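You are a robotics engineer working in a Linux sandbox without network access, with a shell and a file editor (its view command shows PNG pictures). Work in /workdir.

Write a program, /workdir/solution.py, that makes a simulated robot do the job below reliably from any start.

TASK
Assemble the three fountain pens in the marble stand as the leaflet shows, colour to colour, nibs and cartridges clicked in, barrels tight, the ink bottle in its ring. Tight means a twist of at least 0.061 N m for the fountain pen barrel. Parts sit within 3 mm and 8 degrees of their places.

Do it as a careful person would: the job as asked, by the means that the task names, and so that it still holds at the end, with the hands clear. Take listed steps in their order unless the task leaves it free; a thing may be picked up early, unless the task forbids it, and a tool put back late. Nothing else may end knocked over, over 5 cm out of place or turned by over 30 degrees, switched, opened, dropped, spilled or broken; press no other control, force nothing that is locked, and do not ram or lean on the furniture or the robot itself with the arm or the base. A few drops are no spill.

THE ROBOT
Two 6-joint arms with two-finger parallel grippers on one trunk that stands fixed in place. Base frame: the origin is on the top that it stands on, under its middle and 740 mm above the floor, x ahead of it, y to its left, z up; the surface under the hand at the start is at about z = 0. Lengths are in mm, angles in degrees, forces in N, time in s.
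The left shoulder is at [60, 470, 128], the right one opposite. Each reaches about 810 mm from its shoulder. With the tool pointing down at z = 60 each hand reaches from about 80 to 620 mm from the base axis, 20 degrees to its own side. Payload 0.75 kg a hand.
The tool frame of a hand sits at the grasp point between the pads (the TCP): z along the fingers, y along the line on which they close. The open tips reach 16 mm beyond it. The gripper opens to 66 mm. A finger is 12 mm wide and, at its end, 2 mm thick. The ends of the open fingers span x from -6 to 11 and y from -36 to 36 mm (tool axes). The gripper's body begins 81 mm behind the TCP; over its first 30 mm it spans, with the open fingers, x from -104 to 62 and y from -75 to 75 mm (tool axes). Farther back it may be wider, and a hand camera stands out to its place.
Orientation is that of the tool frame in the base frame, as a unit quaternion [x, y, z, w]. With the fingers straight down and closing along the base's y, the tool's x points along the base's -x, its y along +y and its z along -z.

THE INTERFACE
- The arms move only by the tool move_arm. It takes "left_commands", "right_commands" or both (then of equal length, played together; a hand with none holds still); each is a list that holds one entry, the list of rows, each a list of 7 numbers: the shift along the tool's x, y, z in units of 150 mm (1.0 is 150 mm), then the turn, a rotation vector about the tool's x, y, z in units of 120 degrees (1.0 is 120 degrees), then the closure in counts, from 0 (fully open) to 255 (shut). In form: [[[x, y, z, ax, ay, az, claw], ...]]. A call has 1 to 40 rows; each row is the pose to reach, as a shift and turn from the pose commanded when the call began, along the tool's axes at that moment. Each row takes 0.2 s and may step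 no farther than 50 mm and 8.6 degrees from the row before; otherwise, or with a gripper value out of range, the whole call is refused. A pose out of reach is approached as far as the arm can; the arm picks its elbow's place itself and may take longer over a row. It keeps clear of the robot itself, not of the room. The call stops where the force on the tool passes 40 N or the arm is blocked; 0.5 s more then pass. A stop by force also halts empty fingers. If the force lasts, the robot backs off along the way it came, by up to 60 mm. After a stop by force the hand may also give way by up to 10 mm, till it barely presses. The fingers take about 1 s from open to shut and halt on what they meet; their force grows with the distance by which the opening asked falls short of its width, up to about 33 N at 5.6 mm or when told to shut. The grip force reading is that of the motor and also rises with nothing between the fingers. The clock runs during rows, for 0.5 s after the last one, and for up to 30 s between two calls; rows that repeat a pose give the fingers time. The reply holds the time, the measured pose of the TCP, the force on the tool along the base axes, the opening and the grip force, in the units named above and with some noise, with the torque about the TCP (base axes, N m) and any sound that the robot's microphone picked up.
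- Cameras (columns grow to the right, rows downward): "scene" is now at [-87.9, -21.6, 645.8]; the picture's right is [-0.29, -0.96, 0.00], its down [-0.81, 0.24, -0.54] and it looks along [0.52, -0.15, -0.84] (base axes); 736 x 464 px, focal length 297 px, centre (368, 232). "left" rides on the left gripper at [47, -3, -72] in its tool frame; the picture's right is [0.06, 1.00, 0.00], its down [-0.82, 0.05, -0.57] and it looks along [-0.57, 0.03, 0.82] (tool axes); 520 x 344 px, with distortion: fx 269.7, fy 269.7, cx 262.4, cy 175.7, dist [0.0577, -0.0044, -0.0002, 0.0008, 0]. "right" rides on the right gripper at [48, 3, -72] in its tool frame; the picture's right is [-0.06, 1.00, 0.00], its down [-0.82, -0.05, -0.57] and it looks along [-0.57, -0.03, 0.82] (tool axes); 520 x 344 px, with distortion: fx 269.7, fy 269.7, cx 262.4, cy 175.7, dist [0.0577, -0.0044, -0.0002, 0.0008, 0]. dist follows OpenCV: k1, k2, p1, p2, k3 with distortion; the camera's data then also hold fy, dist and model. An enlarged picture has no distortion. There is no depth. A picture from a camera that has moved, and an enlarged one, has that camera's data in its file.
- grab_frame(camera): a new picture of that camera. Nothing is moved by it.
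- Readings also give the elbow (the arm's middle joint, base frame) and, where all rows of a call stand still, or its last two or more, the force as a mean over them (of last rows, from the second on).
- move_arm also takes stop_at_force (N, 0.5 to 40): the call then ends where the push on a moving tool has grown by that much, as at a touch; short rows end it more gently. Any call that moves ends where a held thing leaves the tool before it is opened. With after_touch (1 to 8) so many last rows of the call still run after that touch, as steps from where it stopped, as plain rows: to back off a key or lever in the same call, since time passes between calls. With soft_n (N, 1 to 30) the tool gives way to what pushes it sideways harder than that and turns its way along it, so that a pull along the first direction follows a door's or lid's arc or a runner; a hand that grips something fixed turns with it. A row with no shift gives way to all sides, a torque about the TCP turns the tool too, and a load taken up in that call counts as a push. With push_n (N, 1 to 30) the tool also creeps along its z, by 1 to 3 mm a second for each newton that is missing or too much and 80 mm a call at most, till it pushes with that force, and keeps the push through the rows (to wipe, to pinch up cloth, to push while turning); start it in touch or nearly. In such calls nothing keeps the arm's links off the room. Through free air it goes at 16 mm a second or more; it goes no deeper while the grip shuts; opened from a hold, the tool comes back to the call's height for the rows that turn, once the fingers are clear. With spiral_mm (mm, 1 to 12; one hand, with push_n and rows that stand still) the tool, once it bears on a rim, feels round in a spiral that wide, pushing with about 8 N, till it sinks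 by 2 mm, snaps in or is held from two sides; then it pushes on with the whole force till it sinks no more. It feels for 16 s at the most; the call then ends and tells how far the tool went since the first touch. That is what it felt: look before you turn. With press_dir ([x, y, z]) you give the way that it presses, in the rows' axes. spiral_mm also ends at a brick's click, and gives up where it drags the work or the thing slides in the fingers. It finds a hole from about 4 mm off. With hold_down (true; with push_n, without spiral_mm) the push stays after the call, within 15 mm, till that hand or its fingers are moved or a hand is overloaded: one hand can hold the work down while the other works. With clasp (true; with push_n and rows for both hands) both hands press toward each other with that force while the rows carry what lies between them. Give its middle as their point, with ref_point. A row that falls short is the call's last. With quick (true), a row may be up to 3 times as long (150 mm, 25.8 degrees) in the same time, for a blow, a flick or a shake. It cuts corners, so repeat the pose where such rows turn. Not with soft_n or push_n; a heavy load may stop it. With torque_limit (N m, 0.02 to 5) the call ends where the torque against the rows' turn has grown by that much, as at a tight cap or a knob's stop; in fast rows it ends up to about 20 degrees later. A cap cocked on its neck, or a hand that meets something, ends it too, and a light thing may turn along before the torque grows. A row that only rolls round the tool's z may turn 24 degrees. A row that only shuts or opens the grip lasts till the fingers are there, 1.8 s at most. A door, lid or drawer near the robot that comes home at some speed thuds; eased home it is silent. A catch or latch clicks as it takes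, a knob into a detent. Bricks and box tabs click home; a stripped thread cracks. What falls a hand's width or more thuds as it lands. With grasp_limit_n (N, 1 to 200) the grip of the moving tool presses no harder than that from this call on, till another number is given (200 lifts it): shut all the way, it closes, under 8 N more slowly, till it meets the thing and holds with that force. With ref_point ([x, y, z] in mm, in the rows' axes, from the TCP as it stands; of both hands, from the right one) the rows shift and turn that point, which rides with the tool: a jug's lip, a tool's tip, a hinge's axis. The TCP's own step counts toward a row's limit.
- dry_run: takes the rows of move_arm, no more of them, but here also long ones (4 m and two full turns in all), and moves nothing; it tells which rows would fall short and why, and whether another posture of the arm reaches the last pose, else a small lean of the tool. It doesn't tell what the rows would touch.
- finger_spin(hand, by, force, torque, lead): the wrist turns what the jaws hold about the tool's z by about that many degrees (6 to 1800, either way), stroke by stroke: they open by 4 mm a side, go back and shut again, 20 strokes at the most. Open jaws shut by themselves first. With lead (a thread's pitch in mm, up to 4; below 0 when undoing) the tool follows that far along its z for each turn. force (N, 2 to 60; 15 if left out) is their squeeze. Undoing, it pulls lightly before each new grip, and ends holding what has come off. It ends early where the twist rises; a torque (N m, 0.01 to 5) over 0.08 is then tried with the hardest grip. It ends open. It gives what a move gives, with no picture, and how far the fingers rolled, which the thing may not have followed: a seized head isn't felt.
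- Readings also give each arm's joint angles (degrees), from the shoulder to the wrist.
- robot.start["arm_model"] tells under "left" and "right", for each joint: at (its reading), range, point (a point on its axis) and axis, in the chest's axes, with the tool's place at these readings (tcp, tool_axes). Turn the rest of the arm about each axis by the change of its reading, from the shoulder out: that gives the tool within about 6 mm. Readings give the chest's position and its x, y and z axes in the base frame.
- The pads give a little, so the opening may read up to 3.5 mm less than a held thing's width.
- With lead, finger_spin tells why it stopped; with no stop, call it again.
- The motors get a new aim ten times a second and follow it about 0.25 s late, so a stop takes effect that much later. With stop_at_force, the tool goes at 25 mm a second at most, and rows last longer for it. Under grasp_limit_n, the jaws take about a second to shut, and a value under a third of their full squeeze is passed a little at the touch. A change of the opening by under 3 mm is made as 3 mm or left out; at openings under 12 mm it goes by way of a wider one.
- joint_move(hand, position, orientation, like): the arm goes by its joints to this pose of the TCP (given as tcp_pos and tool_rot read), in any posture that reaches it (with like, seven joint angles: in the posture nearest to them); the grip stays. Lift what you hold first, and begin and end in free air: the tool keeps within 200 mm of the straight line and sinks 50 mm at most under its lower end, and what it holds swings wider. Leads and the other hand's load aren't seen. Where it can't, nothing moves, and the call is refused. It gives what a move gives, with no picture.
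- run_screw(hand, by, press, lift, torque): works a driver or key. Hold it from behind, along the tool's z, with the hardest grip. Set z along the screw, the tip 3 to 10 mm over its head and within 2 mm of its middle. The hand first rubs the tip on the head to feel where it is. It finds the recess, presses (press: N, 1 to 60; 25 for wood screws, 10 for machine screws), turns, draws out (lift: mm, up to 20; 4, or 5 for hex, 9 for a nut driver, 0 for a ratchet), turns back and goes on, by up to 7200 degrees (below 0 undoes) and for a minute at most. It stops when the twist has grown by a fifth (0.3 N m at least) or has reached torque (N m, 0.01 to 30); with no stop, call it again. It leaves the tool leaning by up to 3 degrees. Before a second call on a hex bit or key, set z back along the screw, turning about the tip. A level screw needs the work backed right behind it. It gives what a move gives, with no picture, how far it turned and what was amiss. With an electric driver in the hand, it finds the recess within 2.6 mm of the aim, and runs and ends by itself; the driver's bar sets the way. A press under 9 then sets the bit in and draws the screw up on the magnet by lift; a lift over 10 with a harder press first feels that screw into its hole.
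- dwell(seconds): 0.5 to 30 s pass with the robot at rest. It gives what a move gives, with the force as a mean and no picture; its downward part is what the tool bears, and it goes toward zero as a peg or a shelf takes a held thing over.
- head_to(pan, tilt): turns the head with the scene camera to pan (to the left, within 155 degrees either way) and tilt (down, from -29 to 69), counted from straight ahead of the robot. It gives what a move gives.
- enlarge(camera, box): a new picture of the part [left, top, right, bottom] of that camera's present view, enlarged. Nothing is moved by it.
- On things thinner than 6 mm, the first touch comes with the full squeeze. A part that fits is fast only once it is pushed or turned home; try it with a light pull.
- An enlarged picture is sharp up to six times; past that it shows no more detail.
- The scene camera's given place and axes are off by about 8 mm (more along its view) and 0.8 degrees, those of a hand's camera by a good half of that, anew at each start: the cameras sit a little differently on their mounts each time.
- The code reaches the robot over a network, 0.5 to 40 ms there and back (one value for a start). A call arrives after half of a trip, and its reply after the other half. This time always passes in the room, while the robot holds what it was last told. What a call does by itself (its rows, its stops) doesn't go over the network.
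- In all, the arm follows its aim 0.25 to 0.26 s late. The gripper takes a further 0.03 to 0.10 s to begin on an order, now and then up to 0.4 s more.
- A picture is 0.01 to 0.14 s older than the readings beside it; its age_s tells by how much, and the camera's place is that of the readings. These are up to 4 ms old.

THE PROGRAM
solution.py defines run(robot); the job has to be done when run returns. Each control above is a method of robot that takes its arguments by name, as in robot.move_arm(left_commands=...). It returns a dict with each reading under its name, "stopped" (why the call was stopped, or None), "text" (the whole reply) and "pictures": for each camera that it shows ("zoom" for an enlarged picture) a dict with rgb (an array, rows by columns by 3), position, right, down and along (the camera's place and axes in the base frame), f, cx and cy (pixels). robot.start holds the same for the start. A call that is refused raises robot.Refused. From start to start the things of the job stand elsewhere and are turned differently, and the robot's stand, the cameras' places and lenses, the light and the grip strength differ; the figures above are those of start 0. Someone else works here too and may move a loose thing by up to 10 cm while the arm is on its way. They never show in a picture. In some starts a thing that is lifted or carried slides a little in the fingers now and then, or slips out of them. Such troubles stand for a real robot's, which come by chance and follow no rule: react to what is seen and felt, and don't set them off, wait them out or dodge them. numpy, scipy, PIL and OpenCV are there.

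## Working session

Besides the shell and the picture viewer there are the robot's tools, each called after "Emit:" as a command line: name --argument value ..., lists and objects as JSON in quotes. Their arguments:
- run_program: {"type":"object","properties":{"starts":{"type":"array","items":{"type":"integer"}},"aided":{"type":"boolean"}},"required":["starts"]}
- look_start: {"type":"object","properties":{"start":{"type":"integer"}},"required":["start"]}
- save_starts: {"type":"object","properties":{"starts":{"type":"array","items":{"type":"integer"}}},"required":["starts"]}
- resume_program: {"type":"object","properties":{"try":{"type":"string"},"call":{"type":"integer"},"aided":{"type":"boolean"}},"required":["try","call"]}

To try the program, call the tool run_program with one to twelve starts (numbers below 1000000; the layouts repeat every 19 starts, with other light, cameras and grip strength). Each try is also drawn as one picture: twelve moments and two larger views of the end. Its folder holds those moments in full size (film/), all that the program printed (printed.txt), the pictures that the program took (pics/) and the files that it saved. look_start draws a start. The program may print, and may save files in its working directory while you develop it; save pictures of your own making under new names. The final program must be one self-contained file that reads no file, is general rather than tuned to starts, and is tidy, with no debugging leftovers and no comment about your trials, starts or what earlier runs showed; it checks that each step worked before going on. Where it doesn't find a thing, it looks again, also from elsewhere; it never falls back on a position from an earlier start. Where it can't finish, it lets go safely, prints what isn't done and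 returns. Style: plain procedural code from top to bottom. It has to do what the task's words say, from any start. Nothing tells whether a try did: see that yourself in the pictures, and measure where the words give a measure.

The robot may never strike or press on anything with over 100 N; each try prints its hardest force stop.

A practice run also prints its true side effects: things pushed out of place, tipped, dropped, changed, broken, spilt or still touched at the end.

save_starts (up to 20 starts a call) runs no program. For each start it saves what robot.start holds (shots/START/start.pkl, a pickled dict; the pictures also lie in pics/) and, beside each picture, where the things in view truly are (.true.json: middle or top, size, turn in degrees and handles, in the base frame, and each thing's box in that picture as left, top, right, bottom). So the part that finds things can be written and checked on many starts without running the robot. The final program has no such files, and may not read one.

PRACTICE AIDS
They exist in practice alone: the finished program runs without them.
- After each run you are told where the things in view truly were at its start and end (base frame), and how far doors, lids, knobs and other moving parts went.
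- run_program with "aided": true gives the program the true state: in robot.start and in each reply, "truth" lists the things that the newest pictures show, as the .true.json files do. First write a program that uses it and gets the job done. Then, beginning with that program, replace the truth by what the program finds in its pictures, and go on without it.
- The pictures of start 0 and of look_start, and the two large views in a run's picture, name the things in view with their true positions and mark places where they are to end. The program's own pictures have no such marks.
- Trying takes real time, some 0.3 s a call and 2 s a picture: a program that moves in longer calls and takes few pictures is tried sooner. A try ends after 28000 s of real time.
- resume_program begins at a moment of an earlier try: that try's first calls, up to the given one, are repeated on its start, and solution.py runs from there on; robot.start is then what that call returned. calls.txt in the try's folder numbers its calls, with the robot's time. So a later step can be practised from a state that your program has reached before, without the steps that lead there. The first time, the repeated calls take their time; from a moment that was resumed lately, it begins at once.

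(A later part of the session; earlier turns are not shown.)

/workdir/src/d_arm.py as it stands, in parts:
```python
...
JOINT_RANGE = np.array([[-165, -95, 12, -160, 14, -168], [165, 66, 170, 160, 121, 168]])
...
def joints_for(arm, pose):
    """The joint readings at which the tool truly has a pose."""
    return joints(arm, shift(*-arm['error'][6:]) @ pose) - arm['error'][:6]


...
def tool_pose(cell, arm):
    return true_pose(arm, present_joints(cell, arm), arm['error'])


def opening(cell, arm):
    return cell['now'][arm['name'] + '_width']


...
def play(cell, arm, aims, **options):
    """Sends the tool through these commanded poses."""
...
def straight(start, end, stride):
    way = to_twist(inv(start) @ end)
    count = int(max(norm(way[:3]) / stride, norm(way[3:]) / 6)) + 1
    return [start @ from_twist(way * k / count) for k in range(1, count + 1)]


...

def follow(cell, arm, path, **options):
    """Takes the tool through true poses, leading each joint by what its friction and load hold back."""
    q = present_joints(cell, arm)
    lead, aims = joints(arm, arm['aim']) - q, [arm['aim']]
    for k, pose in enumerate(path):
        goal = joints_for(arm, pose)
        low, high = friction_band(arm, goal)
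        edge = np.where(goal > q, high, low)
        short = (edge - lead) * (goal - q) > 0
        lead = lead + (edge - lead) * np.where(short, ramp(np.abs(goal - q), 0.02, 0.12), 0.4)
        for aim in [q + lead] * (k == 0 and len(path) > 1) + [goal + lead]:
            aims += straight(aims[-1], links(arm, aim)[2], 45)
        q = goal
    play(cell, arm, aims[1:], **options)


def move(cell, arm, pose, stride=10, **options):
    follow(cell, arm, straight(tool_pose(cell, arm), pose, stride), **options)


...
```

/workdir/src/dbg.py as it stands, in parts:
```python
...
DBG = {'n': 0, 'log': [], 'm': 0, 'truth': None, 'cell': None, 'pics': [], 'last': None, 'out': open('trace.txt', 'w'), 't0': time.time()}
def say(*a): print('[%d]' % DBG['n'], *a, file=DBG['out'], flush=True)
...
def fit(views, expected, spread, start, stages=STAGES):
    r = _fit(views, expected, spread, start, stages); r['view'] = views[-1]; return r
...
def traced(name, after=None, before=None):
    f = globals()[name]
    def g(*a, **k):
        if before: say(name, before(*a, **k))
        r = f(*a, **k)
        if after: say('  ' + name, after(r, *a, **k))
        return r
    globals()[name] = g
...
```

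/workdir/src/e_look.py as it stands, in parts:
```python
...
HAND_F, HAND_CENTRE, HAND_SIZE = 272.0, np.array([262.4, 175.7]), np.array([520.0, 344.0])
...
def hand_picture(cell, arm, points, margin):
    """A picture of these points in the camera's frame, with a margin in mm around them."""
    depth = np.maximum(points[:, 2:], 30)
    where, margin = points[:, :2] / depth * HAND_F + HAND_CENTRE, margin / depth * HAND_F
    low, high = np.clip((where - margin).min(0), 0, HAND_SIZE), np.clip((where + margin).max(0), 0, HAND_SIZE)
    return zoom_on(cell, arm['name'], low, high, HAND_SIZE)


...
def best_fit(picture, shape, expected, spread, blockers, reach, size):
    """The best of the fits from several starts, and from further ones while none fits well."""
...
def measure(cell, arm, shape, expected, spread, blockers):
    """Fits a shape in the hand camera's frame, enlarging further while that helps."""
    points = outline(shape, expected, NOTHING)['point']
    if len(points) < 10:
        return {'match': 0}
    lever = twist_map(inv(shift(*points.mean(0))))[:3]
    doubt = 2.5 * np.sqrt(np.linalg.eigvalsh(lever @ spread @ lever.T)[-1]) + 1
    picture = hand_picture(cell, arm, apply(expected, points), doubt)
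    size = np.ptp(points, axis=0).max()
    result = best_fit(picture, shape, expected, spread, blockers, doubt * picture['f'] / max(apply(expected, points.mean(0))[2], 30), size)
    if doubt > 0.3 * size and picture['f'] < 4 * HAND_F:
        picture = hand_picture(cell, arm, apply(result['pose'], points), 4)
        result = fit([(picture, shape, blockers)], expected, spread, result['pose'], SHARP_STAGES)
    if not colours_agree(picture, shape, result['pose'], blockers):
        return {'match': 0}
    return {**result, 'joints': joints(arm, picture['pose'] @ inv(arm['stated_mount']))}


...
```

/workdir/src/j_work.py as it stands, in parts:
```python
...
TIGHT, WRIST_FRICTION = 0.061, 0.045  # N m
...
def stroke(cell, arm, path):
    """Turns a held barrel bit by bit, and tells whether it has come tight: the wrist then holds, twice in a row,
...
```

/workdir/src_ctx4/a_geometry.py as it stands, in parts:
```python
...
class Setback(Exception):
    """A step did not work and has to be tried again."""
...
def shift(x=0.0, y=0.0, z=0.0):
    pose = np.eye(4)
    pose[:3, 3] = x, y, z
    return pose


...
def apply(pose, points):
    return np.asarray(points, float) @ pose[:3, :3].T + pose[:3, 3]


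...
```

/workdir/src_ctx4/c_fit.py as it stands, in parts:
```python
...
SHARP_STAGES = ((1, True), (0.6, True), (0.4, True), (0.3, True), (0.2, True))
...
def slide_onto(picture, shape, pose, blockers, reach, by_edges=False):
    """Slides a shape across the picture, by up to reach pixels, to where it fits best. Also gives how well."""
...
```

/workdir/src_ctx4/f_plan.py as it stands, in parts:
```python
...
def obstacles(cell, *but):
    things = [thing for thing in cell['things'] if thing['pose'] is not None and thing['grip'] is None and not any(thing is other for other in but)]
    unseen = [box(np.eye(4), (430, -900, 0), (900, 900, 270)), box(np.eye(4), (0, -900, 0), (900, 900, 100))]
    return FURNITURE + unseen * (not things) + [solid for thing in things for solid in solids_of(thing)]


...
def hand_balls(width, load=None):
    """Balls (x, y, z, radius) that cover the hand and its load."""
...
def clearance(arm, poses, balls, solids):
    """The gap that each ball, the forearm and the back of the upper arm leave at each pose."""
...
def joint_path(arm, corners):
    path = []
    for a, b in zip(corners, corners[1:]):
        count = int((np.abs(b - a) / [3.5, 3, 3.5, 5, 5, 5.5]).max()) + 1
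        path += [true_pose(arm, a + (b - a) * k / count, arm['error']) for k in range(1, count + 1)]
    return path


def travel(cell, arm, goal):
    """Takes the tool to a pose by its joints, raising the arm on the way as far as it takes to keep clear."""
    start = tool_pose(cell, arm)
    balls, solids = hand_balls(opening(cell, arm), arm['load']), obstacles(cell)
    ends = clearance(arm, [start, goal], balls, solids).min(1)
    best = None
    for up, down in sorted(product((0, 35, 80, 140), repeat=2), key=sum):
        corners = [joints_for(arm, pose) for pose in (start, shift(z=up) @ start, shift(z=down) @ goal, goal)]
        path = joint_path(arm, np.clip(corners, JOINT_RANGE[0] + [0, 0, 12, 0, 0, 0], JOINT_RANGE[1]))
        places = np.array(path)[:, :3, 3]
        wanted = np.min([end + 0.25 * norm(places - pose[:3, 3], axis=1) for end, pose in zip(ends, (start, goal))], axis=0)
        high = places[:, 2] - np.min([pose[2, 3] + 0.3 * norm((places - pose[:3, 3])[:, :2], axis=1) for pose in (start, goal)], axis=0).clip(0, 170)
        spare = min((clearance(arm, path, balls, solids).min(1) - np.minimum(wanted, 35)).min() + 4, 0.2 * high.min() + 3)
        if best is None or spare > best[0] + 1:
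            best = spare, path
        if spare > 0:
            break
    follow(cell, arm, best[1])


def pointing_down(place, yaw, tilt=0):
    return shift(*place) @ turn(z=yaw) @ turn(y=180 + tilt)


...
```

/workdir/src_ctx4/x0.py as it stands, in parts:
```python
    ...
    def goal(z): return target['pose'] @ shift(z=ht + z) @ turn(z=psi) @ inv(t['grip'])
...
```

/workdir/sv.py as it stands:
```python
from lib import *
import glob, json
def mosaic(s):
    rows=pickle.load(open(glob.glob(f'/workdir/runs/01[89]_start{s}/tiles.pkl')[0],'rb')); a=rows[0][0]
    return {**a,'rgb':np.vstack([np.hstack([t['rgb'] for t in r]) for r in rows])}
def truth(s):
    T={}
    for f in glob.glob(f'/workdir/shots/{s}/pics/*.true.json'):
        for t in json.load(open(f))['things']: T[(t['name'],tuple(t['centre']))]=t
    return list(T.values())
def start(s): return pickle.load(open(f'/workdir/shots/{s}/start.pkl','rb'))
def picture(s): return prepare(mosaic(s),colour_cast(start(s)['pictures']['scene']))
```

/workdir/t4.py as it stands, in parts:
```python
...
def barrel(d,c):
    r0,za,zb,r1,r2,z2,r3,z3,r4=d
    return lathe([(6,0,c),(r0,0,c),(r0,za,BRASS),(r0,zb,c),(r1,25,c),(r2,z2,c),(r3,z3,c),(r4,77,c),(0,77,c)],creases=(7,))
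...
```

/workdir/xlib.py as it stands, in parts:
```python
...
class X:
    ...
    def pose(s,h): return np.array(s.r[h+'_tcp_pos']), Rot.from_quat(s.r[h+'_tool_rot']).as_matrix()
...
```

```bash
cd /workdir; cat src/j_work.py src/k_job.py src/dbg.py; cat tr.sh lib.py
```

```text
# ---------------------------------------------------------------- taking a part

def go_and_see(cell, arm, part, grasp):
    """Goes to where the hand sees a part from 50 mm short of the grasp, and measures it."""
    set_jaws(cell, arm, part['width'] + 36)
    travel(cell, arm, grasp @ shift(z=-50))
    before = part['pose']
    look(cell, arm, part, (8, 8, 3, 2, 2, 30 if part['kind'] == 'cap' else 1))
    if part['on'] and part['on']['kind'] == 'holder':
        after, part['pose'] = part['pose'], before
        put_thing(cell, part['on'], shift(*(after - before)[:2, 3]) @ part['on']['pose'])
        part['pose'] = after


def close_in(cell, arm, part, grasp_of):
    """Brings the open fingers around a part, with a close look on the way."""
    set_jaws(cell, arm, part['width'] + 18)
    travel(cell, arm, grasp_of() @ shift(z=-42))
    move(cell, arm, grasp_of() @ shift(z=-24), 8)
    look(cell, arm, part, (1.5, 1.5, 1.5, 1.5, 1.5, 3 if part['kind'] == 'cap' else 0.5))
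    move(cell, arm, grasp_of() @ shift(z=-15), 5)
    if creep(cell, arm, grasp_of(), 15 * grasp_of()[:3, 2]) > 4:
        raise Setback('something is in the way of the fingers')


def shut_on(cell, arm, part, force):
    if not part['width'] - 3.5 < set_jaws(cell, arm, 0, grasp_limit_n=force) < part['width'] + 2:
        raise Setback('the fingers did not close on it')


def fetch(cell, part):
    """Takes a part and lifts it clear."""
    plan = choose_grasp(cell, part, [seat_of(cell, part)])[1]
    if plan is None:
        raise Setback('no hand can take it to its place')
    arm, around, tilt, _ = plan
    make_ready(cell, arm)
    go_and_see(cell, arm, part, grasp_pose(part, around, tilt))
    plan = choose_grasp(cell, part, [seat_of(cell, part)], [arm])[1]
    if plan is None:
        raise Setback(f"the {arm['name']} hand cannot take it to its place")
    _, around, tilt, _ = plan
    close_in(cell, arm, part, lambda: grasp_pose(part, around, tilt))
    part['grip'] = inv(grasp_pose(part, around, tilt)) @ part['pose']
    off = apply(inv(tool_pose(cell, arm)), grasp_pose(part, around, tilt)[:3, 3])
    part['grip'], arm['load'] = shift(off[0], 0, off[2]) @ part['grip'], part
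    shut_on(cell, arm, part, 200)
    move(cell, arm, shift(z=part['sunk'] + 12) @ tool_pose(cell, arm), 5)
    part.update(on=None, sunk=0)


# ---------------------------------------------------------------- putting a part in

def side_view(cell, arm, target, hover):
    """A pose beside the hovering one from which the load hides the least of the target."""
    part, solids = arm['load'], obstacles(cell)
    balls = hand_balls(opening(cell, arm), part)
    frame = {'f': HAND_F, 'centre': HAND_CENTRE, 'rgb': np.empty((344, 520, 0))}
    mouth = apply(hover @ part['grip'], (0, 0, 0))

    def worth(pose):
        if reserve(arm, pose) < 2 or clearance(arm, [pose], balls, solids).min() < 5:
            return -1
        seen = inv(pose @ arm['mount']) @ target['pose']
        marks = in_picture(frame, outline(above(target['shape'], target['sunk']), seen, in_the_way(cell, arm, pose, target)), seen, False)
        near = norm(apply(target['pose'], marks['point']) - mouth, axis=1) < 45
        return marks['weight'] @ (0.2 + near) / (1 + norm(pose[:3, 3] - hover[:3, 3]) / 150)

    offsets = [shift(z=4)] + [turn(z=yaw) @ shift(radius, 0, 4) @ turn(z=-yaw) for radius in (16, 26) for yaw in range(0, 360, 45)]
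    return max((offset @ hover for offset in offsets), key=worth)


def height_over(cell, arm, seat):
    return (inv(seat) @ tool_pose(cell, arm) @ arm['load']['grip'])[2, 3]


def lower(cell, arm, seat, start):
    """Lowers the load from a height over its seat, as far as it goes with a light push. Gives how high it stays."""
    grip = arm['load']['grip']
    move(cell, arm, seat @ shift(z=start) @ inv(grip), 5)
    creep(cell, arm, seat @ shift(z=-3) @ inv(grip), -(start + 3) * seat[:3, 2], grip[:3, 3])
    return height_over(cell, arm, seat)


def push(cell, arm, seat, force):
    """Pushes the load straight toward its seat."""
    grip = arm['load']['grip']
    press(cell, arm, seat @ shift(z=height_over(cell, arm, seat)) @ inv(grip), grip[:3, 3], -force * seat[:3, 2])


def click_in(cell, arm, seat):
    """Pushes harder and harder until the load is heard to snap in."""
    before = cell['snaps']
    for force in (8, 12, 16, 20, 25):
        push(cell, arm, seat, force)
        if cell['snaps'] > before:
            return True
    return False


def let_go(cell, arm):
    """Takes off the push, opens the fingers and draws them back."""
    part = arm['load']
    relax(cell, arm)
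    part['pose'], part['grip'], arm['load'] = tool_pose(cell, arm) @ part['grip'], None, None
    set_jaws(cell, arm, part['width'] + 14)
    move(cell, arm, tool_pose(cell, arm) @ shift(z=-35), 7)


def put_in(cell, arm):
    """Carries the load to its seat and puts it in. Where it lands on a rim, lifts it, looks and aims again."""
    part = arm['load']
    target = cell['stand'] if part['kind'] in ('cap', 'bottle') else cell['pens'][part['colour']]
    clicks = part['kind'] in ('nib', 'cartridge')
    put_thing(cell, target, upright(target['pose'], target['rest'], target['length']))
    cost, yaw = best_turn(arm, part, part['grip'], seat_of(cell, part), obstacles(cell))
    if cost == np.inf:
        raise Setback('the hand cannot reach its place')
    start, snaps = part['entry'] + 13, cell['snaps']
    travel(cell, arm, side_view(cell, arm, target, seat_of(cell, part) @ turn(z=yaw) @ shift(z=start) @ inv(part['grip'])))
    for ahead, aside in ((0, 0), (0, 0), (0, 0), (0.8, 0), (-0.8, 0), (0, 0), (0, 0.8), (0, -0.8)):
        look(cell, arm, target, (4, 4, 2, 1, 1, 2))
        look_at_load(cell, arm)
        seat = shift(*tool_pose(cell, arm)[:2, :2] @ (ahead, aside)) @ seat_of(cell, part) @ turn(z=yaw)
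        height = lower(cell, arm, seat, start)
        if height < (3.5 if target is cell['stand'] else 7) or cell['snaps'] > snaps:
            break
        start = height + 9
        relax(cell, arm)
        move(cell, arm, shift(z=9) @ tool_pose(cell, arm), 3)
    else:
        raise Setback(f'it stuck {height:.0f} mm above its seat')
    if clicks and cell['snaps'] == snaps and not click_in(cell, arm, seat):
        raise Setback('it did not click in')
    let_go(cell, arm)
    part.update(on=target, rest=part['seat'][0], sunk=part['seat'][1])
    look(cell, arm, part, (2, 2, 3, 1, 1, 3))
    if abs(part['pose'][2, 3] - part['rest']) > (7 if part['kind'] == 'barrel' else 4):
        raise Setback('it is not down on its seat')
    if part['kind'] == 'cap':
        cell['pens'][part['colour']] = part
    if clicks:
        rise = part['seat'][0] - target['rest']
        target.update(shape=joined([target['shape'], placed(part['shape'], shift(z=rise))]), length=rise + part['length'])
        cell['things'] = [thing for thing in cell['things'] if thing is not part]


# ---------------------------------------------------------------- screwing a barrel on

TIGHT, WRIST_FRICTION = 0.061, 0.045  # N m


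def turning_pose(barrel, angle, tilt):
    """Where the tool holds a barrel that it has turned clockwise by an angle."""
    return barrel['pose'] @ turn(z=-angle) @ shift(z=barrel['hold']) @ turn(y=180 + tilt) @ shift(z=-10)


def choose_stroke(cell, barrel):
    """The hand, tilt and angles of a long stroke round the barrel, as nearly from above as the arms reach."""
    balls, solids, best = hand_balls(barrel['width'] + 12), obstacles(cell, barrel), (0, None)
    for tilt, arm in product((0, -8, -16, -28), cell['arms']):
        poses = [turning_pose(barrel, angle, tilt) for angle in range(0, 360, 5)]
        free = [min(reserve(arm, pose), reserve(arm, pose @ shift(z=-50)) + 6) > 10 for pose in poses] & (clearance(arm, poses, balls, solids).min(1) > 4)
        for first in range(72):
            count = np.r_[np.roll(free, -first)[:61], False].argmin()
            worth = count * (1 + tilt / 50) * (1.3 if arm is cell['arm'] else 1)
            if count > 10 and worth > best[0]:
                best = worth, (arm, tilt, 5 * np.arange(first, first + count))
    return best[1]


def twist(cell, arm, path):
    """Turns the hand along a path. Gives the torque that it then holds about its own axis, in N m:
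    the mean of the reading and of what the wrist's lag behind its command tells."""
    follow(cell, arm, path)
    lag = np.radians(joints(arm, arm['aim'])[5] - present_joints(cell, arm)[5])
    return (STIFFNESS[5] * lag - tool_pose(cell, arm)[:3, 2] @ cell['now'][arm['name'] + '_torque']) / 2


def stroke(cell, arm, path):
    """Turns a held barrel bit by bit, and tells whether it has come tight: the wrist then holds, twice in a row,
    the torque asked on top of its own friction."""
    done, high = 0, 0
    while done < len(path) and high < 2:
        piece = path[done:done + (2 if high else 8)]
        high = high + 1 if twist(cell, arm, piece) > TIGHT + WRIST_FRICTION else 0
        done += len(piece)
    return high == 2


def tighten(cell, barrel):
    """Turns a barrel, stroke by stroke, until it is tight, and checks that it has gone all the way down."""
    put_thing(cell, barrel, upright(barrel['pose'], barrel['pose'][2, 3], barrel['length'] / 2))
    plan = choose_stroke(cell, barrel)
    if plan is None:
        raise Setback('no hand can turn it')
    arm, tilt, angles = plan
    make_ready(cell, arm)
    go_and_see(cell, arm, barrel, turning_pose(barrel, angles[0], tilt))
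    close_in(cell, arm, barrel, lambda: turning_pose(barrel, angles[0], tilt))
    for turned in range(0, 1900, angles[-1] - angles[0]):
        path = [shift(z=-min(3, (turned + angle - angles[0]) / 360)) @ turning_pose(barrel, angle, tilt) for angle in angles]
        shut_on(cell, arm, barrel, 28)
        tight = stroke(cell, arm, path)
        set_jaws(cell, arm, barrel['width'] + 12)
        if tight:
            break
        follow(cell, arm, path[::-1])
        move(cell, arm, path[0])
    relax(cell, arm)
    move(cell, arm, tool_pose(cell, arm) @ shift(z=-40), 7)
    look(cell, arm, barrel, (2, 2, 3, 1, 1, 1))
    if not tight or barrel['pose'][2, 3] > barrel['rest'] + 2.5:
        raise Setback('it did not come tight')


# ---------------------------------------------------------------- the job

def new_cell(robot):
    start = robot.start
    parts = [new_thing(kind, colour) for kind in ('cap', 'nib', 'cartridge', 'barrel') for colour in COLOURS] + [new_thing('bottle', BLACK)]
    stand, leaflet = new_thing('stand', shape=stand_shape()), new_thing('leaflet')
    return {'robot': robot, 'now': start, 'first_pictures': start['pictures'], 'arms': [new_arm(name, start) for name in ('left', 'right')], 'arm': None,
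            'stand': stand, 'leaflet': leaflet, 'parts': parts, 'things': [stand, leaflet, *parts], 'pens': {}, 'missing': None,
            'cast': {camera: colour_cast(shot) for camera, shot in start['pictures'].items()}, 'snaps': 0}


def back_off(cell, arm):
    """Gets the hand, and its load, away from whatever it was working on."""
    if arm['load'] and not holds(cell, arm):
        cell['missing'], arm['load']['grip'], arm['load'] = arm['load'], None, None
    relax(cell, arm)
    tool = tool_pose(cell, arm)
    if arm['load']:
        move(cell, arm, shift(z=np.clip(145 - (tool @ arm['load']['grip'])[2, 3], 0, 60)) @ tool, 7)
    else:
        set_jaws(cell, arm, max(opening(cell, arm), 30))
        move(cell, arm, tool @ shift(z=-45 * (tool[2, 3] < 220)), 7)
    jump(cell, arm, resting_aim(cell, arm))


def find_again(cell, thing):
    picture = table_picture(cell)
    pickle.dump((picture, thing), open('again_%d.pkl' % DBG['n'], 'wb'))
    find_stand(cell, picture)
    if thing['kind'] != 'stand' and not (thing['kind'] == 'cap' and thing['colour'] in cell['pens']):
        found = sightings(picture, thing, [(shift(z=thing['home'][0]), thing['home'][1])], obstacles(cell, thing, thing['on']))
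        say([(round(s, 2), p[:3, 3]) for s, p, _ in found])
        if found:
            thing['pose'] = found[0][1]


def assemble(cell, part):
    placed = False
    for attempt in range(5):
        try:
            if attempt:
                back_off(cell, cell['arm'])
            if cell['missing']:
                find_again(cell, cell['missing'])
                cell['missing'] = None
            if not placed:
                if part['grip'] is None:
                    fetch(cell, part)
                put_in(cell, cell['arm'])
                placed = True
            if part['kind'] == 'barrel':
                tighten(cell, part)
            return True
        except Setback as setback:
            print(f'{name_of(part)}: {setback}')
    return False


def run(robot):
    cell = new_cell(robot)
    if not cell['pens']: survey(cell, table_picture(cell))
    for part in cell['parts'][cell.get('first', 0):]:
        if not assemble(cell, part):
            print('not done', name_of(part))
            break
    for arm in cell['arms']:
        park(cell, arm)


# ---- development aids
import pickle, time, os, traceback
np.set_printoptions(precision=1, suppress=True, linewidth=220)
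DBG = {'n': 0, 'log': [], 'm': 0, 'truth': None, 'cell': None, 'pics': [], 'last': None, 'out': open('trace.txt', 'w'), 't0': time.time()}
def say(*a): print('[%d]' % DBG['n'], *a, file=DBG['out'], flush=True)
_fit = fit
def fit(views, expected, spread, start, stages=STAGES):
    r = _fit(views, expected, spread, start, stages); r['view'] = views[-1]; return r
def draw(r, name):
    picture, shape, blockers = r['view']
    im = np.clip(picture['rgb'], 0, 255).astype(np.uint8).copy()
    m = in_picture(picture, outline(shape, r['pose'], blockers), r['pose'], False)
    if len(m['point']):
        m = find_edges(picture, m, 2, True); miss = misfit(picture, m, r['pose'])[0]
        for p, ok in zip(m['pixel'], (np.abs(miss) < 1) & (m['clear'] > .3)):
            cv2.circle(im, (int(p[0] * 8), int(p[1] * 8)), 5, (0, 255, 0) if ok else (255, 0, 255), -1, cv2.LINE_AA, 3)
    for c, w in (((255, 255, 255), 3), ((0, 0, 0), 1)): cv2.putText(im, '%s c%d m%.2f L%d' % (name, DBG['n'], r['match'], r['length']), (4, 16), 0, .5, c, w)
    cv2.imwrite('fit_%s.jpg' % name, im[:, :, ::-1])
class Spy:
    def __init__(s, robot): s.r = robot; s.start = robot.start; s.Refused = robot.Refused; DBG['truth'] = robot.start.get('truth')
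    def __getattr__(s, name):
        def call(**k):
            c = DBG['cell']; aims = {a['name']: a['aim'] for a in c['arms']}
            r = getattr(s.r, name)(**k); DBG['n'] += 1
            if 'truth' in r: DBG['truth'] = r['truth']
            DBG['log'].append(dict(name=name, args=k, aims=aims, r={a: b for a, b in r.items() if a not in ('pictures', 'truth')}))
            if r.get('stopped'): say('   STOP: %s' % r['stopped'][:90], r['left_tcp_pos'], r['right_tcp_pos'])
            for l in r['text'].split('\n'):
                if l.startswith('heard'): say('   ', l)
            return r
        return call
def true_of(thing, pose):
    T = DBG['truth']
    if not T: return ''
    T = T['things'] if isinstance(T, dict) else T
    c = [t for t in T if {'cap': 'pen cap'}.get(thing['kind'], thing['kind']) in t['name']]
    if not c: return ''
    mid = apply(pose, (0, 0, PARTS.get(thing['kind'], {'length': 48})['length'] / 2))
    t = min(c, key=lambda t: norm(np.array(t['centre']) - mid)); return 'est-true %s tilt %s' % (mid - t['centre'], t['tilt'])
def save(tag):
    pickle.dump({k: v for k, v in DBG['cell'].items() if k not in ('robot', 'now')}, open('cell_%s.pkl' % tag, 'wb')); say('saved', tag)
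_prepare = prepare
def prepare(shot, cast):
    DBG['pics'].append((shot, cast)); return _prepare(shot, cast)
_measure = measure
def measure(cell, arm, shape, expected, spread, blockers):
    DBG['pics'] = []; r = _measure(cell, arm, shape, expected, spread, blockers); DBG['m'] += 1; DBG['last'] = r
    if 'view' in r:
        draw(r, '%03d' % DBG['m']); t = DBG['thing']
        pickle.dump(dict(kind=t['kind'], colour=t['colour'], length=t['length'], sunk=t['sunk'], held=t is arm['load'], shots=DBG['pics'], expected=expected, spread=spread, blockers=blockers.astype(np.float32), result=r['pose'], match=r['match'], camera=tool_pose(cell, arm) @ arm['mount'], mount=arm['mount'], truth=DBG['truth']), open('m_%03d.pkl' % DBG['m'], 'wb'))
    return r
_look = look
def look(cell, arm, thing, doubt, *a, **k):
    DBG['thing'] = thing; p = thing['pose']; h = (0, 0, thing['length'])
    try: return _look(cell, arm, thing, doubt, *a, **k)
    finally: say('  look #%d %s m%.2f moved %s lean %s yaw %.1f' % (DBG['m'], name_of(thing), DBG['last']['match'], apply(thing['pose'], h) - apply(p, h), np.degrees(thing['pose'][:2, 2]), to_twist(inv(p) @ thing['pose'])[5]), true_of(thing, thing['pose']))
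_look_at_load = look_at_load
def look_at_load(cell, arm, *a, **k):
    t = DBG['thing'] = arm['load']; g = t['grip']
    try: return _look_at_load(cell, arm, *a, **k)
    finally: say('  load #%d m%.2f tip moved %s turn %s' % (DBG['m'], DBG['last']['match'], (t['grip'] - g)[:3, 3], to_twist(t['grip'] @ inv(g))[3:]), true_of(t, tool_pose(cell, arm) @ t['grip']))
def state(cell, arm):
    r = cell['now']; h = arm['name']; return 'F %s w %.1f g %.0f' % (np.array(r[h + '_force']), r[h + '_width'], r[h + '_grasp_force'])
def traced(name, after=None, before=None):
    f = globals()[name]
    def g(*a, **k):
        if before: say(name, before(*a, **k))
        r = f(*a, **k)
        if after: say('  ' + name, after(r, *a, **k))
        return r
    globals()[name] = g
def at_seat(cell, arm, seat): return '%s %s' % (to_twist(inv(seat) @ tool_pose(cell, arm) @ arm['load']['grip']), state(cell, arm))
traced('assemble', before=lambda cell, part, *a: (save(name_of(part).replace(' ', '_')), '=== %s  t=%.0f real %.0f' % (name_of(part), cell['now']['clock'], time.time() - DBG['t0']))[1])
traced('choose_grasp', lambda r, *a: '%.1f' % r[0] + (' %s around %d tilt %d' % (r[1][0]['name'], r[1][1], r[1][2]) if r[1] else ''))
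traced('calibrate', lambda r, cell, arm: '%s error %s mount %s' % (arm['name'], arm['error'], to_twist(inv(arm['stated_mount']) @ arm['mount'])))
_lack = lack
def lack(*a):
    r = _lack(*a); DBG.setdefault('lacks', []).append(r); return r
def lacks():
    L = DBG.pop('lacks', []); return ' '.join('%.1f,%.1f,%.0f' % tuple(v) for v in L[:-1])
traced('creep', lambda r, *a: 'left %.1f: %s' % (r, lacks()))
traced('lower', lambda r, cell, arm, seat, *a: at_seat(cell, arm, seat))
traced('push', lambda r, cell, arm, seat, force: '%d N ' % force + at_seat(cell, arm, seat))
traced('choose_stroke', lambda r, *a: r and (r[0]['name'], r[1], r[2][-1] - r[2][0]))
_twist = twist
def twist(*a):
    r = _twist(*a); DBG.setdefault('tw', []).append('%d:%d' % (5 * len(a[2]), 1000 * r)); return r
traced('stroke', lambda r, cell, arm, path: '%s %s z %.1f %s' % (r, ' '.join(DBG.pop('tw')), tool_pose(cell, arm)[2, 3], state(cell, arm)))
_ls = least_squares
def least_squares(*a, **k):
    r = _ls(*a, **k); say('    misses', np.abs(r.fun[10:]).reshape(-1, 6).max(1)); return r
_new_cell = new_cell
def new_cell(robot):
    if robot.start['clock'] > 1:
        name = open('/workdir/resume.txt').read().split()[0]
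        cell = {**pickle.load(open('/workdir/' + name, 'rb')), 'robot': robot, 'now': robot.start}
        cell['first'] = [name_of(p).replace(' ', '_') for p in cell['parts']].index(name.split('cell_')[1][:-4])
        for p in cell['parts']: p['shape'] = part_shape(p['kind'], p['colour'])
        for c, p in cell['pens'].items():
            for k, z in (('nib', 16), ('cartridge', 68))[:(p['length'] > 60) + (p['length'] > 90)]: p['shape'] = joined([p['shape'], placed(part_shape(k, c), shift(z=z))])
        DBG['cell'] = cell
    else: DBG['cell'] = _new_cell(robot)
    return DBG['cell']
_print = print
def print(*a, **k):
    _print(*a, **k)
    if 'file' not in k: say('PRINT', *a)
_run = run
def run(robot):
    try: _run(Spy(robot))
    except Exception: print(traceback.format_exc()[-400:]); say(traceback.format_exc())
    finally: pickle.dump(DBG['log'], open('log.pkl', 'wb')); save('end'); say('end real %.0f' % (time.time() - DBG['t0']))
#!/bin/sh
# compact view of a trace
grep -v -e saved -e "misses" "$1/trace.txt" | cut -c1-${2:-170}
import glob
for f in sorted(glob.glob('/workdir/src/[a-k]_*.py')): exec(compile(open(f).read(), f, 'exec'))
import pickle
np.set_printoptions(precision=2, suppress=True, linewidth=220)
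```

View /workdir/start0/pics/000_scene.png

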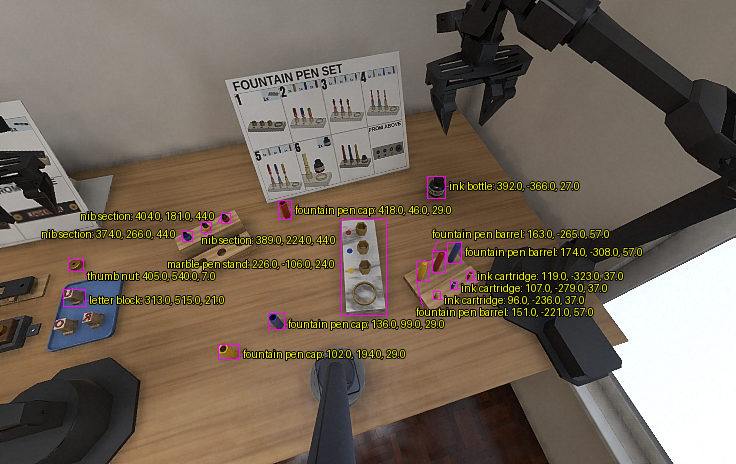

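```bash
cd /workdir; cat p1.py s1.py; ls runs/025_start5 | grep -v -e '^fit_' -e '^m_' ; ls tmp | head -50; du -sh runs; df -h /workdir | tail -1
```

```text
from sv import *
import sys,time
for s in map(int,sys.argv[1:]):
    cell=pickle.load(open(f'tmp/cell{s}.pkl','rb')); cell['pens']={}; cell['arm']=None; out=''; t0=time.time()
    for part in cell['parts']:
        if part['pose'] is None: out+=' none'; continue
        seat=seat_of(cell,part); c,plan=choose_grasp(cell,part,[seat])
        out+=' '+('X' if plan is None else '%s%d/%.0f'%(plan[0]['name'][0],plan[2],c))
        if plan: cell['arm']=plan[0]
        part['pose']=seat
        if part['kind']=='cap': cell['pens'][part['colour']]=part
    print(s,out,round(time.time()-t0),flush=True)
from sv import *
import sys,time
NAME=dict(cap='pen cap',nib='nib section',cartridge='ink cartridge',barrel='barrel',bottle='ink bottle')
def new_cell(s):
    st=start(s); parts=[new_thing(k,c) for k in('cap','nib','cartridge','barrel') for c in COLOURS]+[new_thing('bottle',BLACK)]
    stand=new_thing('stand',shape=stand_shape()); lf=new_thing('leaflet')
    return {'now':st,'arms':[new_arm(n,st) for n in('left','right')],'parts':parts,'stand':stand,'leaflet':lf,'things':[stand,lf]+parts,'head error':np.zeros(3)}
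if __name__=='__main__':
  for s in map(int,sys.argv[1:]):
    t0=time.time(); p=picture(s); T=truth(s); cell=new_cell(s); survey(cell,p); st=cell['stand']
    ts=[t for t in T if 'stand' in t['name']][0]; d=st['pose'][:2,3]-ts['centre'][:2]; E=[]
    for part in cell['parts']:
        tt=np.array([t['centre'][:2] for t in T if NAME[part['kind']] in t['name']]+[[1e3,1e3]])
        E.append(-1 if part['pose'] is None else int(norm(tt-(part['pose'][:2,3]-d),axis=1).min()))
    print(s,E,[(round(heading_of(h['pose'][:3,0]))) for h in cell['things'] if h['kind']=='holder'],round(time.time()-t0),flush=True)
    pickle.dump({k:v for k,v in cell.items() if k!='now'},open(f'tmp/cell{s}.pkl','wb'))
again_237.pkl
again_767.pkl
calls.txt
cell_blue_barrel.pkl
cell_blue_cap.pkl
cell_blue_cartridge.pkl
cell_blue_nib.pkl
cell_bottle.pkl
cell_end.pkl
cell_red_barrel.pkl
cell_red_cap.pkl
cell_red_cartridge.pkl
cell_red_nib.pkl
cell_yellow_barrel.pkl
cell_yellow_cap.pkl
cell_yellow_cartridge.pkl
cell_yellow_nib.pkl
film
film.png
log.pkl
pics
printed.txt
solution.py
trace.txt
T.pkl
T2.pkl
T3.pkl
a.png
b.png
c.png
cal.pkl
cell0.pkl
cell1.pkl
cell10.pkl
cell11.pkl
cell12.pkl
cell13.pkl
cell14.pkl
cell15.pkl
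cell16.pkl
cell17.pkl
cell18.pkl
cell2.pkl
cell3.pkl
cell4.pkl
cell5.pkl
cell6.pkl
cell7.pkl
cell8.pkl
cell9.pkl
m.png
mos0.jpg
s1a.txt
s1b.txt
4.7G	runs
/dev/vda        252G  6.3G   75G   8% /
```

```bash
cd /workdir; cp -r src src_ctx5; python3 - <<'E'
import re
p='src/f_plan.py'; s=open(p).read()
a=s.index('def travel('); b=s.index('def pointing_down')
s=s[:a]+'''def routes(arm, start, goal):
    """Paths from one pose to another: raised more and more at either end, and at last with the arm drawn in between them."""
    for drawn_in, (up, down) in product((False, True), sorted(product((0, 35, 70, 140, 210), repeat=2), key=sum)):
        out = [joints_for(arm, shift(z=z) @ start) for z in range(0, up + 1, 35)]
        back = [joints_for(arm, shift(z=z) @ goal) for z in range(down, -1, -35)]
        between = [np.array([q[0], -25, 95, 0, 100, q[5]]) for q in (out[-1], back[0])] * drawn_in
        yield joint_path(arm, np.clip(out + between + back, JOINT_RANGE[0] + [0, 0, 12, 0, 0, 0], JOINT_RANGE[1]))


def travel(cell, arm, goal):
    """Takes the tool to a pose by the first route that keeps well clear of everything, or else by the clearest."""
    start = tool_pose(cell, arm)
    balls, solids = hand_balls(opening(cell, arm), arm['load']), obstacles(cell)
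    ends = clearance(arm, [start, goal], balls, solids).min(1)
    best = -np.inf, None
    for path in routes(arm, start, goal):
        gap, places = clearance(arm, path, balls, solids).min(1), np.array(path)[:, :3, 3]
        ways = [places - pose[:3, 3] for pose in (start, goal)]
        wanted_gap = np.min([end + 0.25 * norm(way, axis=1) for end, way in zip(ends, ways)], axis=0).clip(max=35)
        wanted_height = np.min([pose[2, 3] + 0.3 * norm(way[:, :2], axis=1) for pose, way in zip((start, goal), ways)], axis=0).clip(max=170)
        spare = min((gap - wanted_gap).min() + 4, 0.2 * (places[:, 2] - wanted_height).min() + 3)
        if gap.min() > min(*ends, 4) - 2 and spare > best[0] + 1:
            best = spare, path
        if best[0] > 0:
            break
    if best[1] is None:
        raise Setback(f"the {arm['name']} arm has no clear way")
    follow(cell, arm, best[1], settle=2)


'''+s[b:]
open(p,'w').write(s)
p='src/d_arm.py'; s=open(p).read()
s=s.replace('''def follow(cell, arm, path, **options):
    """Takes the tool through true poses, leading each joint by what its friction and load hold back."""''','''def follow(cell, arm, path, settle=0):
    """Takes the tool through true poses, leading each joint by what its friction and load hold back, and waits so many rows."""''')
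s=s.replace("    play(cell, arm, aims[1:], **options)\n","    play(cell, arm, aims[1:] + aims[-1:] * settle)\n")
s=s.replace('''def move(cell, arm, pose, stride=10, **options):
    follow(cell, arm, straight(tool_pose(cell, arm), pose, stride), **options)''','''def move(cell, arm, pose, stride=10):
    follow(cell, arm, straight(tool_pose(cell, arm), pose, stride))''')
open(p,'w').write(s)
p='src/e_look.py'; s=open(p).read()
old=s[s.index("    size = np.ptp(points"):s.index("    if not colours_agree")]
new='''    size, depth = np.ptp(points, axis=0).max(), max(apply(expected, points.mean(0))[2], 30)
    result = best_fit(picture, shape, expected, spread, blockers, doubt * picture['f'] / depth, size)
    if doubt > 0.3 * size and picture['f'] < 4 * HAND_F:
        closer = hand_picture(cell, arm, apply(result['pose'], points), 4)
        starts = result['pose'], slide_onto(closer, shape, result['pose'], blockers, 3 * closer['f'] / depth, True)[0]
        sharper = max((fit([(closer, shape, blockers)], expected, spread, start, SHARP_STAGES) for start in starts), key=lambda entry: entry['match'])
        if sharper['match'] > result['match'] - 0.2:
            picture, result = closer, sharper
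'''
s=s.replace(old,new)
open(p,'w').write(s)
E
cat sv.py; grep -h "stroke" runs/025_start2/trace.txt | cut -c1-200 | head -20
```

```text
from lib import *
import glob, json
def mosaic(s):
    rows=pickle.load(open(glob.glob(f'/workdir/runs/01[89]_start{s}/tiles.pkl')[0],'rb')); a=rows[0][0]
    return {**a,'rgb':np.vstack([np.hstack([t['rgb'] for t in r]) for r in rows])}
def truth(s):
    T={}
    for f in glob.glob(f'/workdir/shots/{s}/pics/*.true.json'):
        for t in json.load(open(f))['things']: T[(t['name'],tuple(t['centre']))]=t
    return list(T.values())
def start(s): return pickle.load(open(f'/workdir/shots/{s}/start.pkl','rb'))
def picture(s): return prepare(mosaic(s),colour_cast(start(s)['pictures']['scene']))
[442]   choose_stroke ('right', 0, np.int64(300))
[465]   stroke False 40:30 40:56 40:21 40:27 40:50 40:47 40:21 25:57 z 158.4 F [ 2.7 11.9  7.2] w 14.4 g 30
[478]   stroke False 40:47 40:43 40:34 40:57 40:62 40:54 40:56 25:25 z 157.8 F [-1.3 -6.5  1.1] w 14.4 g 30
[491]   stroke False 40:65 40:11 40:41 40:39 40:40 40:45 40:62 25:101 z 156.4 F [ 1.6 12.   4.3] w 14.4 g 30
[502]   stroke True 40:35 40:99 40:53 40:50 40:172 10:192 z 156.8 F [ 0.7  2.9 -0.1] w 14.4 g 30
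[547]   choose_stroke ('right', 0, np.int64(300))
[570]   stroke False 40:40 40:46 40:49 40:25 40:52 40:52 40:9 25:45 z 158.8 F [2.7 9.4 6.2] w 14.4 g 30
[583]   stroke False 40:45 40:28 40:46 40:38 40:13 40:60 40:25 25:53 z 158.0 F [0.2 3.6 1.6] w 14.4 g 30
[596]   stroke False 40:31 40:67 40:74 40:47 40:52 40:44 40:35 25:36 z 157.7 F [-0.6 -0.8  2.1] w 14.4 g 30
[607]   stroke True 40:25 40:45 40:50 40:46 40:190 10:194 z 157.6 F [1.3 5.1 0.5] w 14.4 g 30
[652]   choose_stroke ('right', 0, np.int64(300))
[675]   stroke False 40:32 40:57 40:49 40:31 40:26 40:6 40:35 25:-2 z 158.9 F [-1.3 -5.6 -2.1] w 14.4 g 30
[688]   stroke False 40:23 40:28 40:35 40:22 40:45 40:40 40:33 25:35 z 158.0 F [-0.5 -3.2 -0.5] w 14.4 g 30
[701]   stroke False 40:62 40:49 40:24 40:0 40:49 40:44 40:31 25:5 z 158.5 F [1.  2.4 8.2] w 14.1 g 30
[712]   stroke True 40:5 40:58 40:53 40:53 40:259 10:150 z 158.0 F [1.5 0.4 1.3] w 14.1 g 30
```

```bash
cd /workdir; python3 - <<'E'
p='src/j_work.py'; s=open(p).read()
s=s.replace('''TIGHT, WRIST_FRICTION = 0.061, 0.045  # N m
''','''TIGHT, WRIST_FRICTION = 0.061, 0.045  # N m
THREAD = 1080  # degrees from the thread's start to its end, at 1 mm a turn
''')
s=s.replace('''def stroke(cell, arm, path):''','''def stroke(cell, arm, barrel, path):''')
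s=s.replace('''        done += len(piece)
''','''        done += len(piece)
        barrel['turned'] += 5 * len(piece)
''')
s=s.replace("tight = stroke(cell, arm, path)","tight = stroke(cell, arm, barrel, path)")
s=s.replace("-min(3, (turned + angle - angles[0]) / 360))","-min(THREAD, turned + angle - angles[0]) / 360)")
s=s.replace('''    if not tight or barrel['pose'][2, 3] > barrel['rest'] + 2.5:
        raise Setback('it did not come tight')''','''    if not tight or barrel['turned'] < 0.75 * THREAD or barrel['pose'][2, 3] > barrel['rest'] + 5:
        raise Setback('it did not come tight at the end of its thread')''')
s=s.replace("part.update(on=target, rest=part['seat'][0], sunk=part['seat'][1])","part.update(on=target, rest=part['seat'][0], sunk=part['seat'][1], turned=0)")
open(p,'w').write(s)
p='src/dbg.py'; s=open(p).read()
s=s.replace("traced('stroke', lambda r, cell, arm, path:","traced('stroke', lambda r, cell, arm, barrel, path:")
s=s.replace("_ls = least_squares","""_routes = routes
def routes(arm, start, goal):
    for k, p in enumerate(_routes(arm, start, goal)):
        DBG['route'] = k; yield p
_travel = travel
def travel(cell, arm, goal):
    try: return _travel(cell, arm, goal)
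    finally:
        if DBG['route'] > 12: say('  travel tried', DBG['route'] + 1, 'to', goal[:3, 3])
_ls = least_squares""")
open(p,'w').write(s)
E
./build.sh dbg.py; echo runs/025_start5/cell_bottle.pkl > resume.txt; grep "=== bottle" runs/025_start[56]/trace.txt
```

```text
runs/025_start5/trace.txt:[738] assemble === bottle  t=1271 real 790
runs/025_start6/trace.txt:[791] assemble === bottle  t=1298 real 830
```

Emit:
resume_program --try "025_start5" --call 738 --aided true

```text
start 5: the program ran to its end; ended at 1340 s after 35 calls; force stops 0; side effects: none; picture: runs/026_start5/film.png
truly, at the start (base frame, mm): marble pen stand middle [302.0, -43.0, 24.0], turned 148.0 degrees; fountain pen cap middle [107.0, -26.0, 29.0], turned -50.0 degrees; fountain pen cap middle [131.0, 69.0, 29.0], turned 30.0 degrees; fountain pen cap middle [388.0, 142.0, 29.0], turned -58.0 degrees; ink bottle middle [318.0, -198.0, 27.0], turned 5.0 degrees; nib section middle [283.0, 126.0, 44.0], turned 96.0 degrees; ink cartridge middle [141.0, -322.0, 37.0], turned 98.0 degrees; fountain pen barrel middle [191.0, -269.0, 57.0], turned 98.0 degrees; nib section middle [273.0, 216.0, 44.0], turned 96.0 degrees; ink cartridge middle [135.0, -278.0, 37.0], turned 98.0 degrees; fountain pen barrel middle [197.0, -314.0, 57.0], turned 98.0 degrees; nib section middle [278.0, 171.0, 44.0], turned 96.0 degrees; ink cartridge middle [128.0, -233.0, 37.0], turned 98.0 degrees; fountain pen barrel middle [184.0, -225.0, 57.0], turned 98.0 degrees; letter block middle [313.0, 515.0, 21.0], turned -90.0 degrees; thumb nut middle [405.0, 540.0, 7.0], turned 90.0 degrees
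truly, at the end (base frame, mm): marble pen stand middle [302.0, -43.0, 24.0], turned 148.0 degrees; fountain pen cap middle [367.0, -90.0, 53.0], turned 88.0 degrees; fountain pen cap middle [323.0, -63.0, 53.0], turned -157.0 degrees; fountain pen cap middle [279.0, -36.0, 53.0], turned -95.0 degrees; ink bottle middle [233.0, 0.0, 51.0], turned -131.0 degrees; fountain pen barrel middle [367.0, -90.0, 131.0], turned -113.0 degrees; fountain pen barrel middle [323.0, -63.0, 131.0], turned -117.0 degrees; fountain pen barrel middle [279.0, -36.0, 131.0], turned 64.0 degrees; letter block middle [247.0, 465.0, 21.0], turned -90.0 degrees; letter block middle [247.0, 515.0, 21.0], turned -90.0 degrees; letter block middle [313.0, 515.0, 21.0], turned -90.0 degrees; blue type tray middle [280.0, 490.0, 6.0], turned -90.0 degrees; thumb nut middle [405.0, 540.0, 7.0], turned 90.0 degrees; cartridge holder middle [164.0, -274.0, 16.0], turned -82.0 degrees; header stamp block middle [265.0, 720.0, 32.0], turned -90.0 degrees; clamp frame middle [370.0, 720.0, 18.0], turned -90.0 degrees
```

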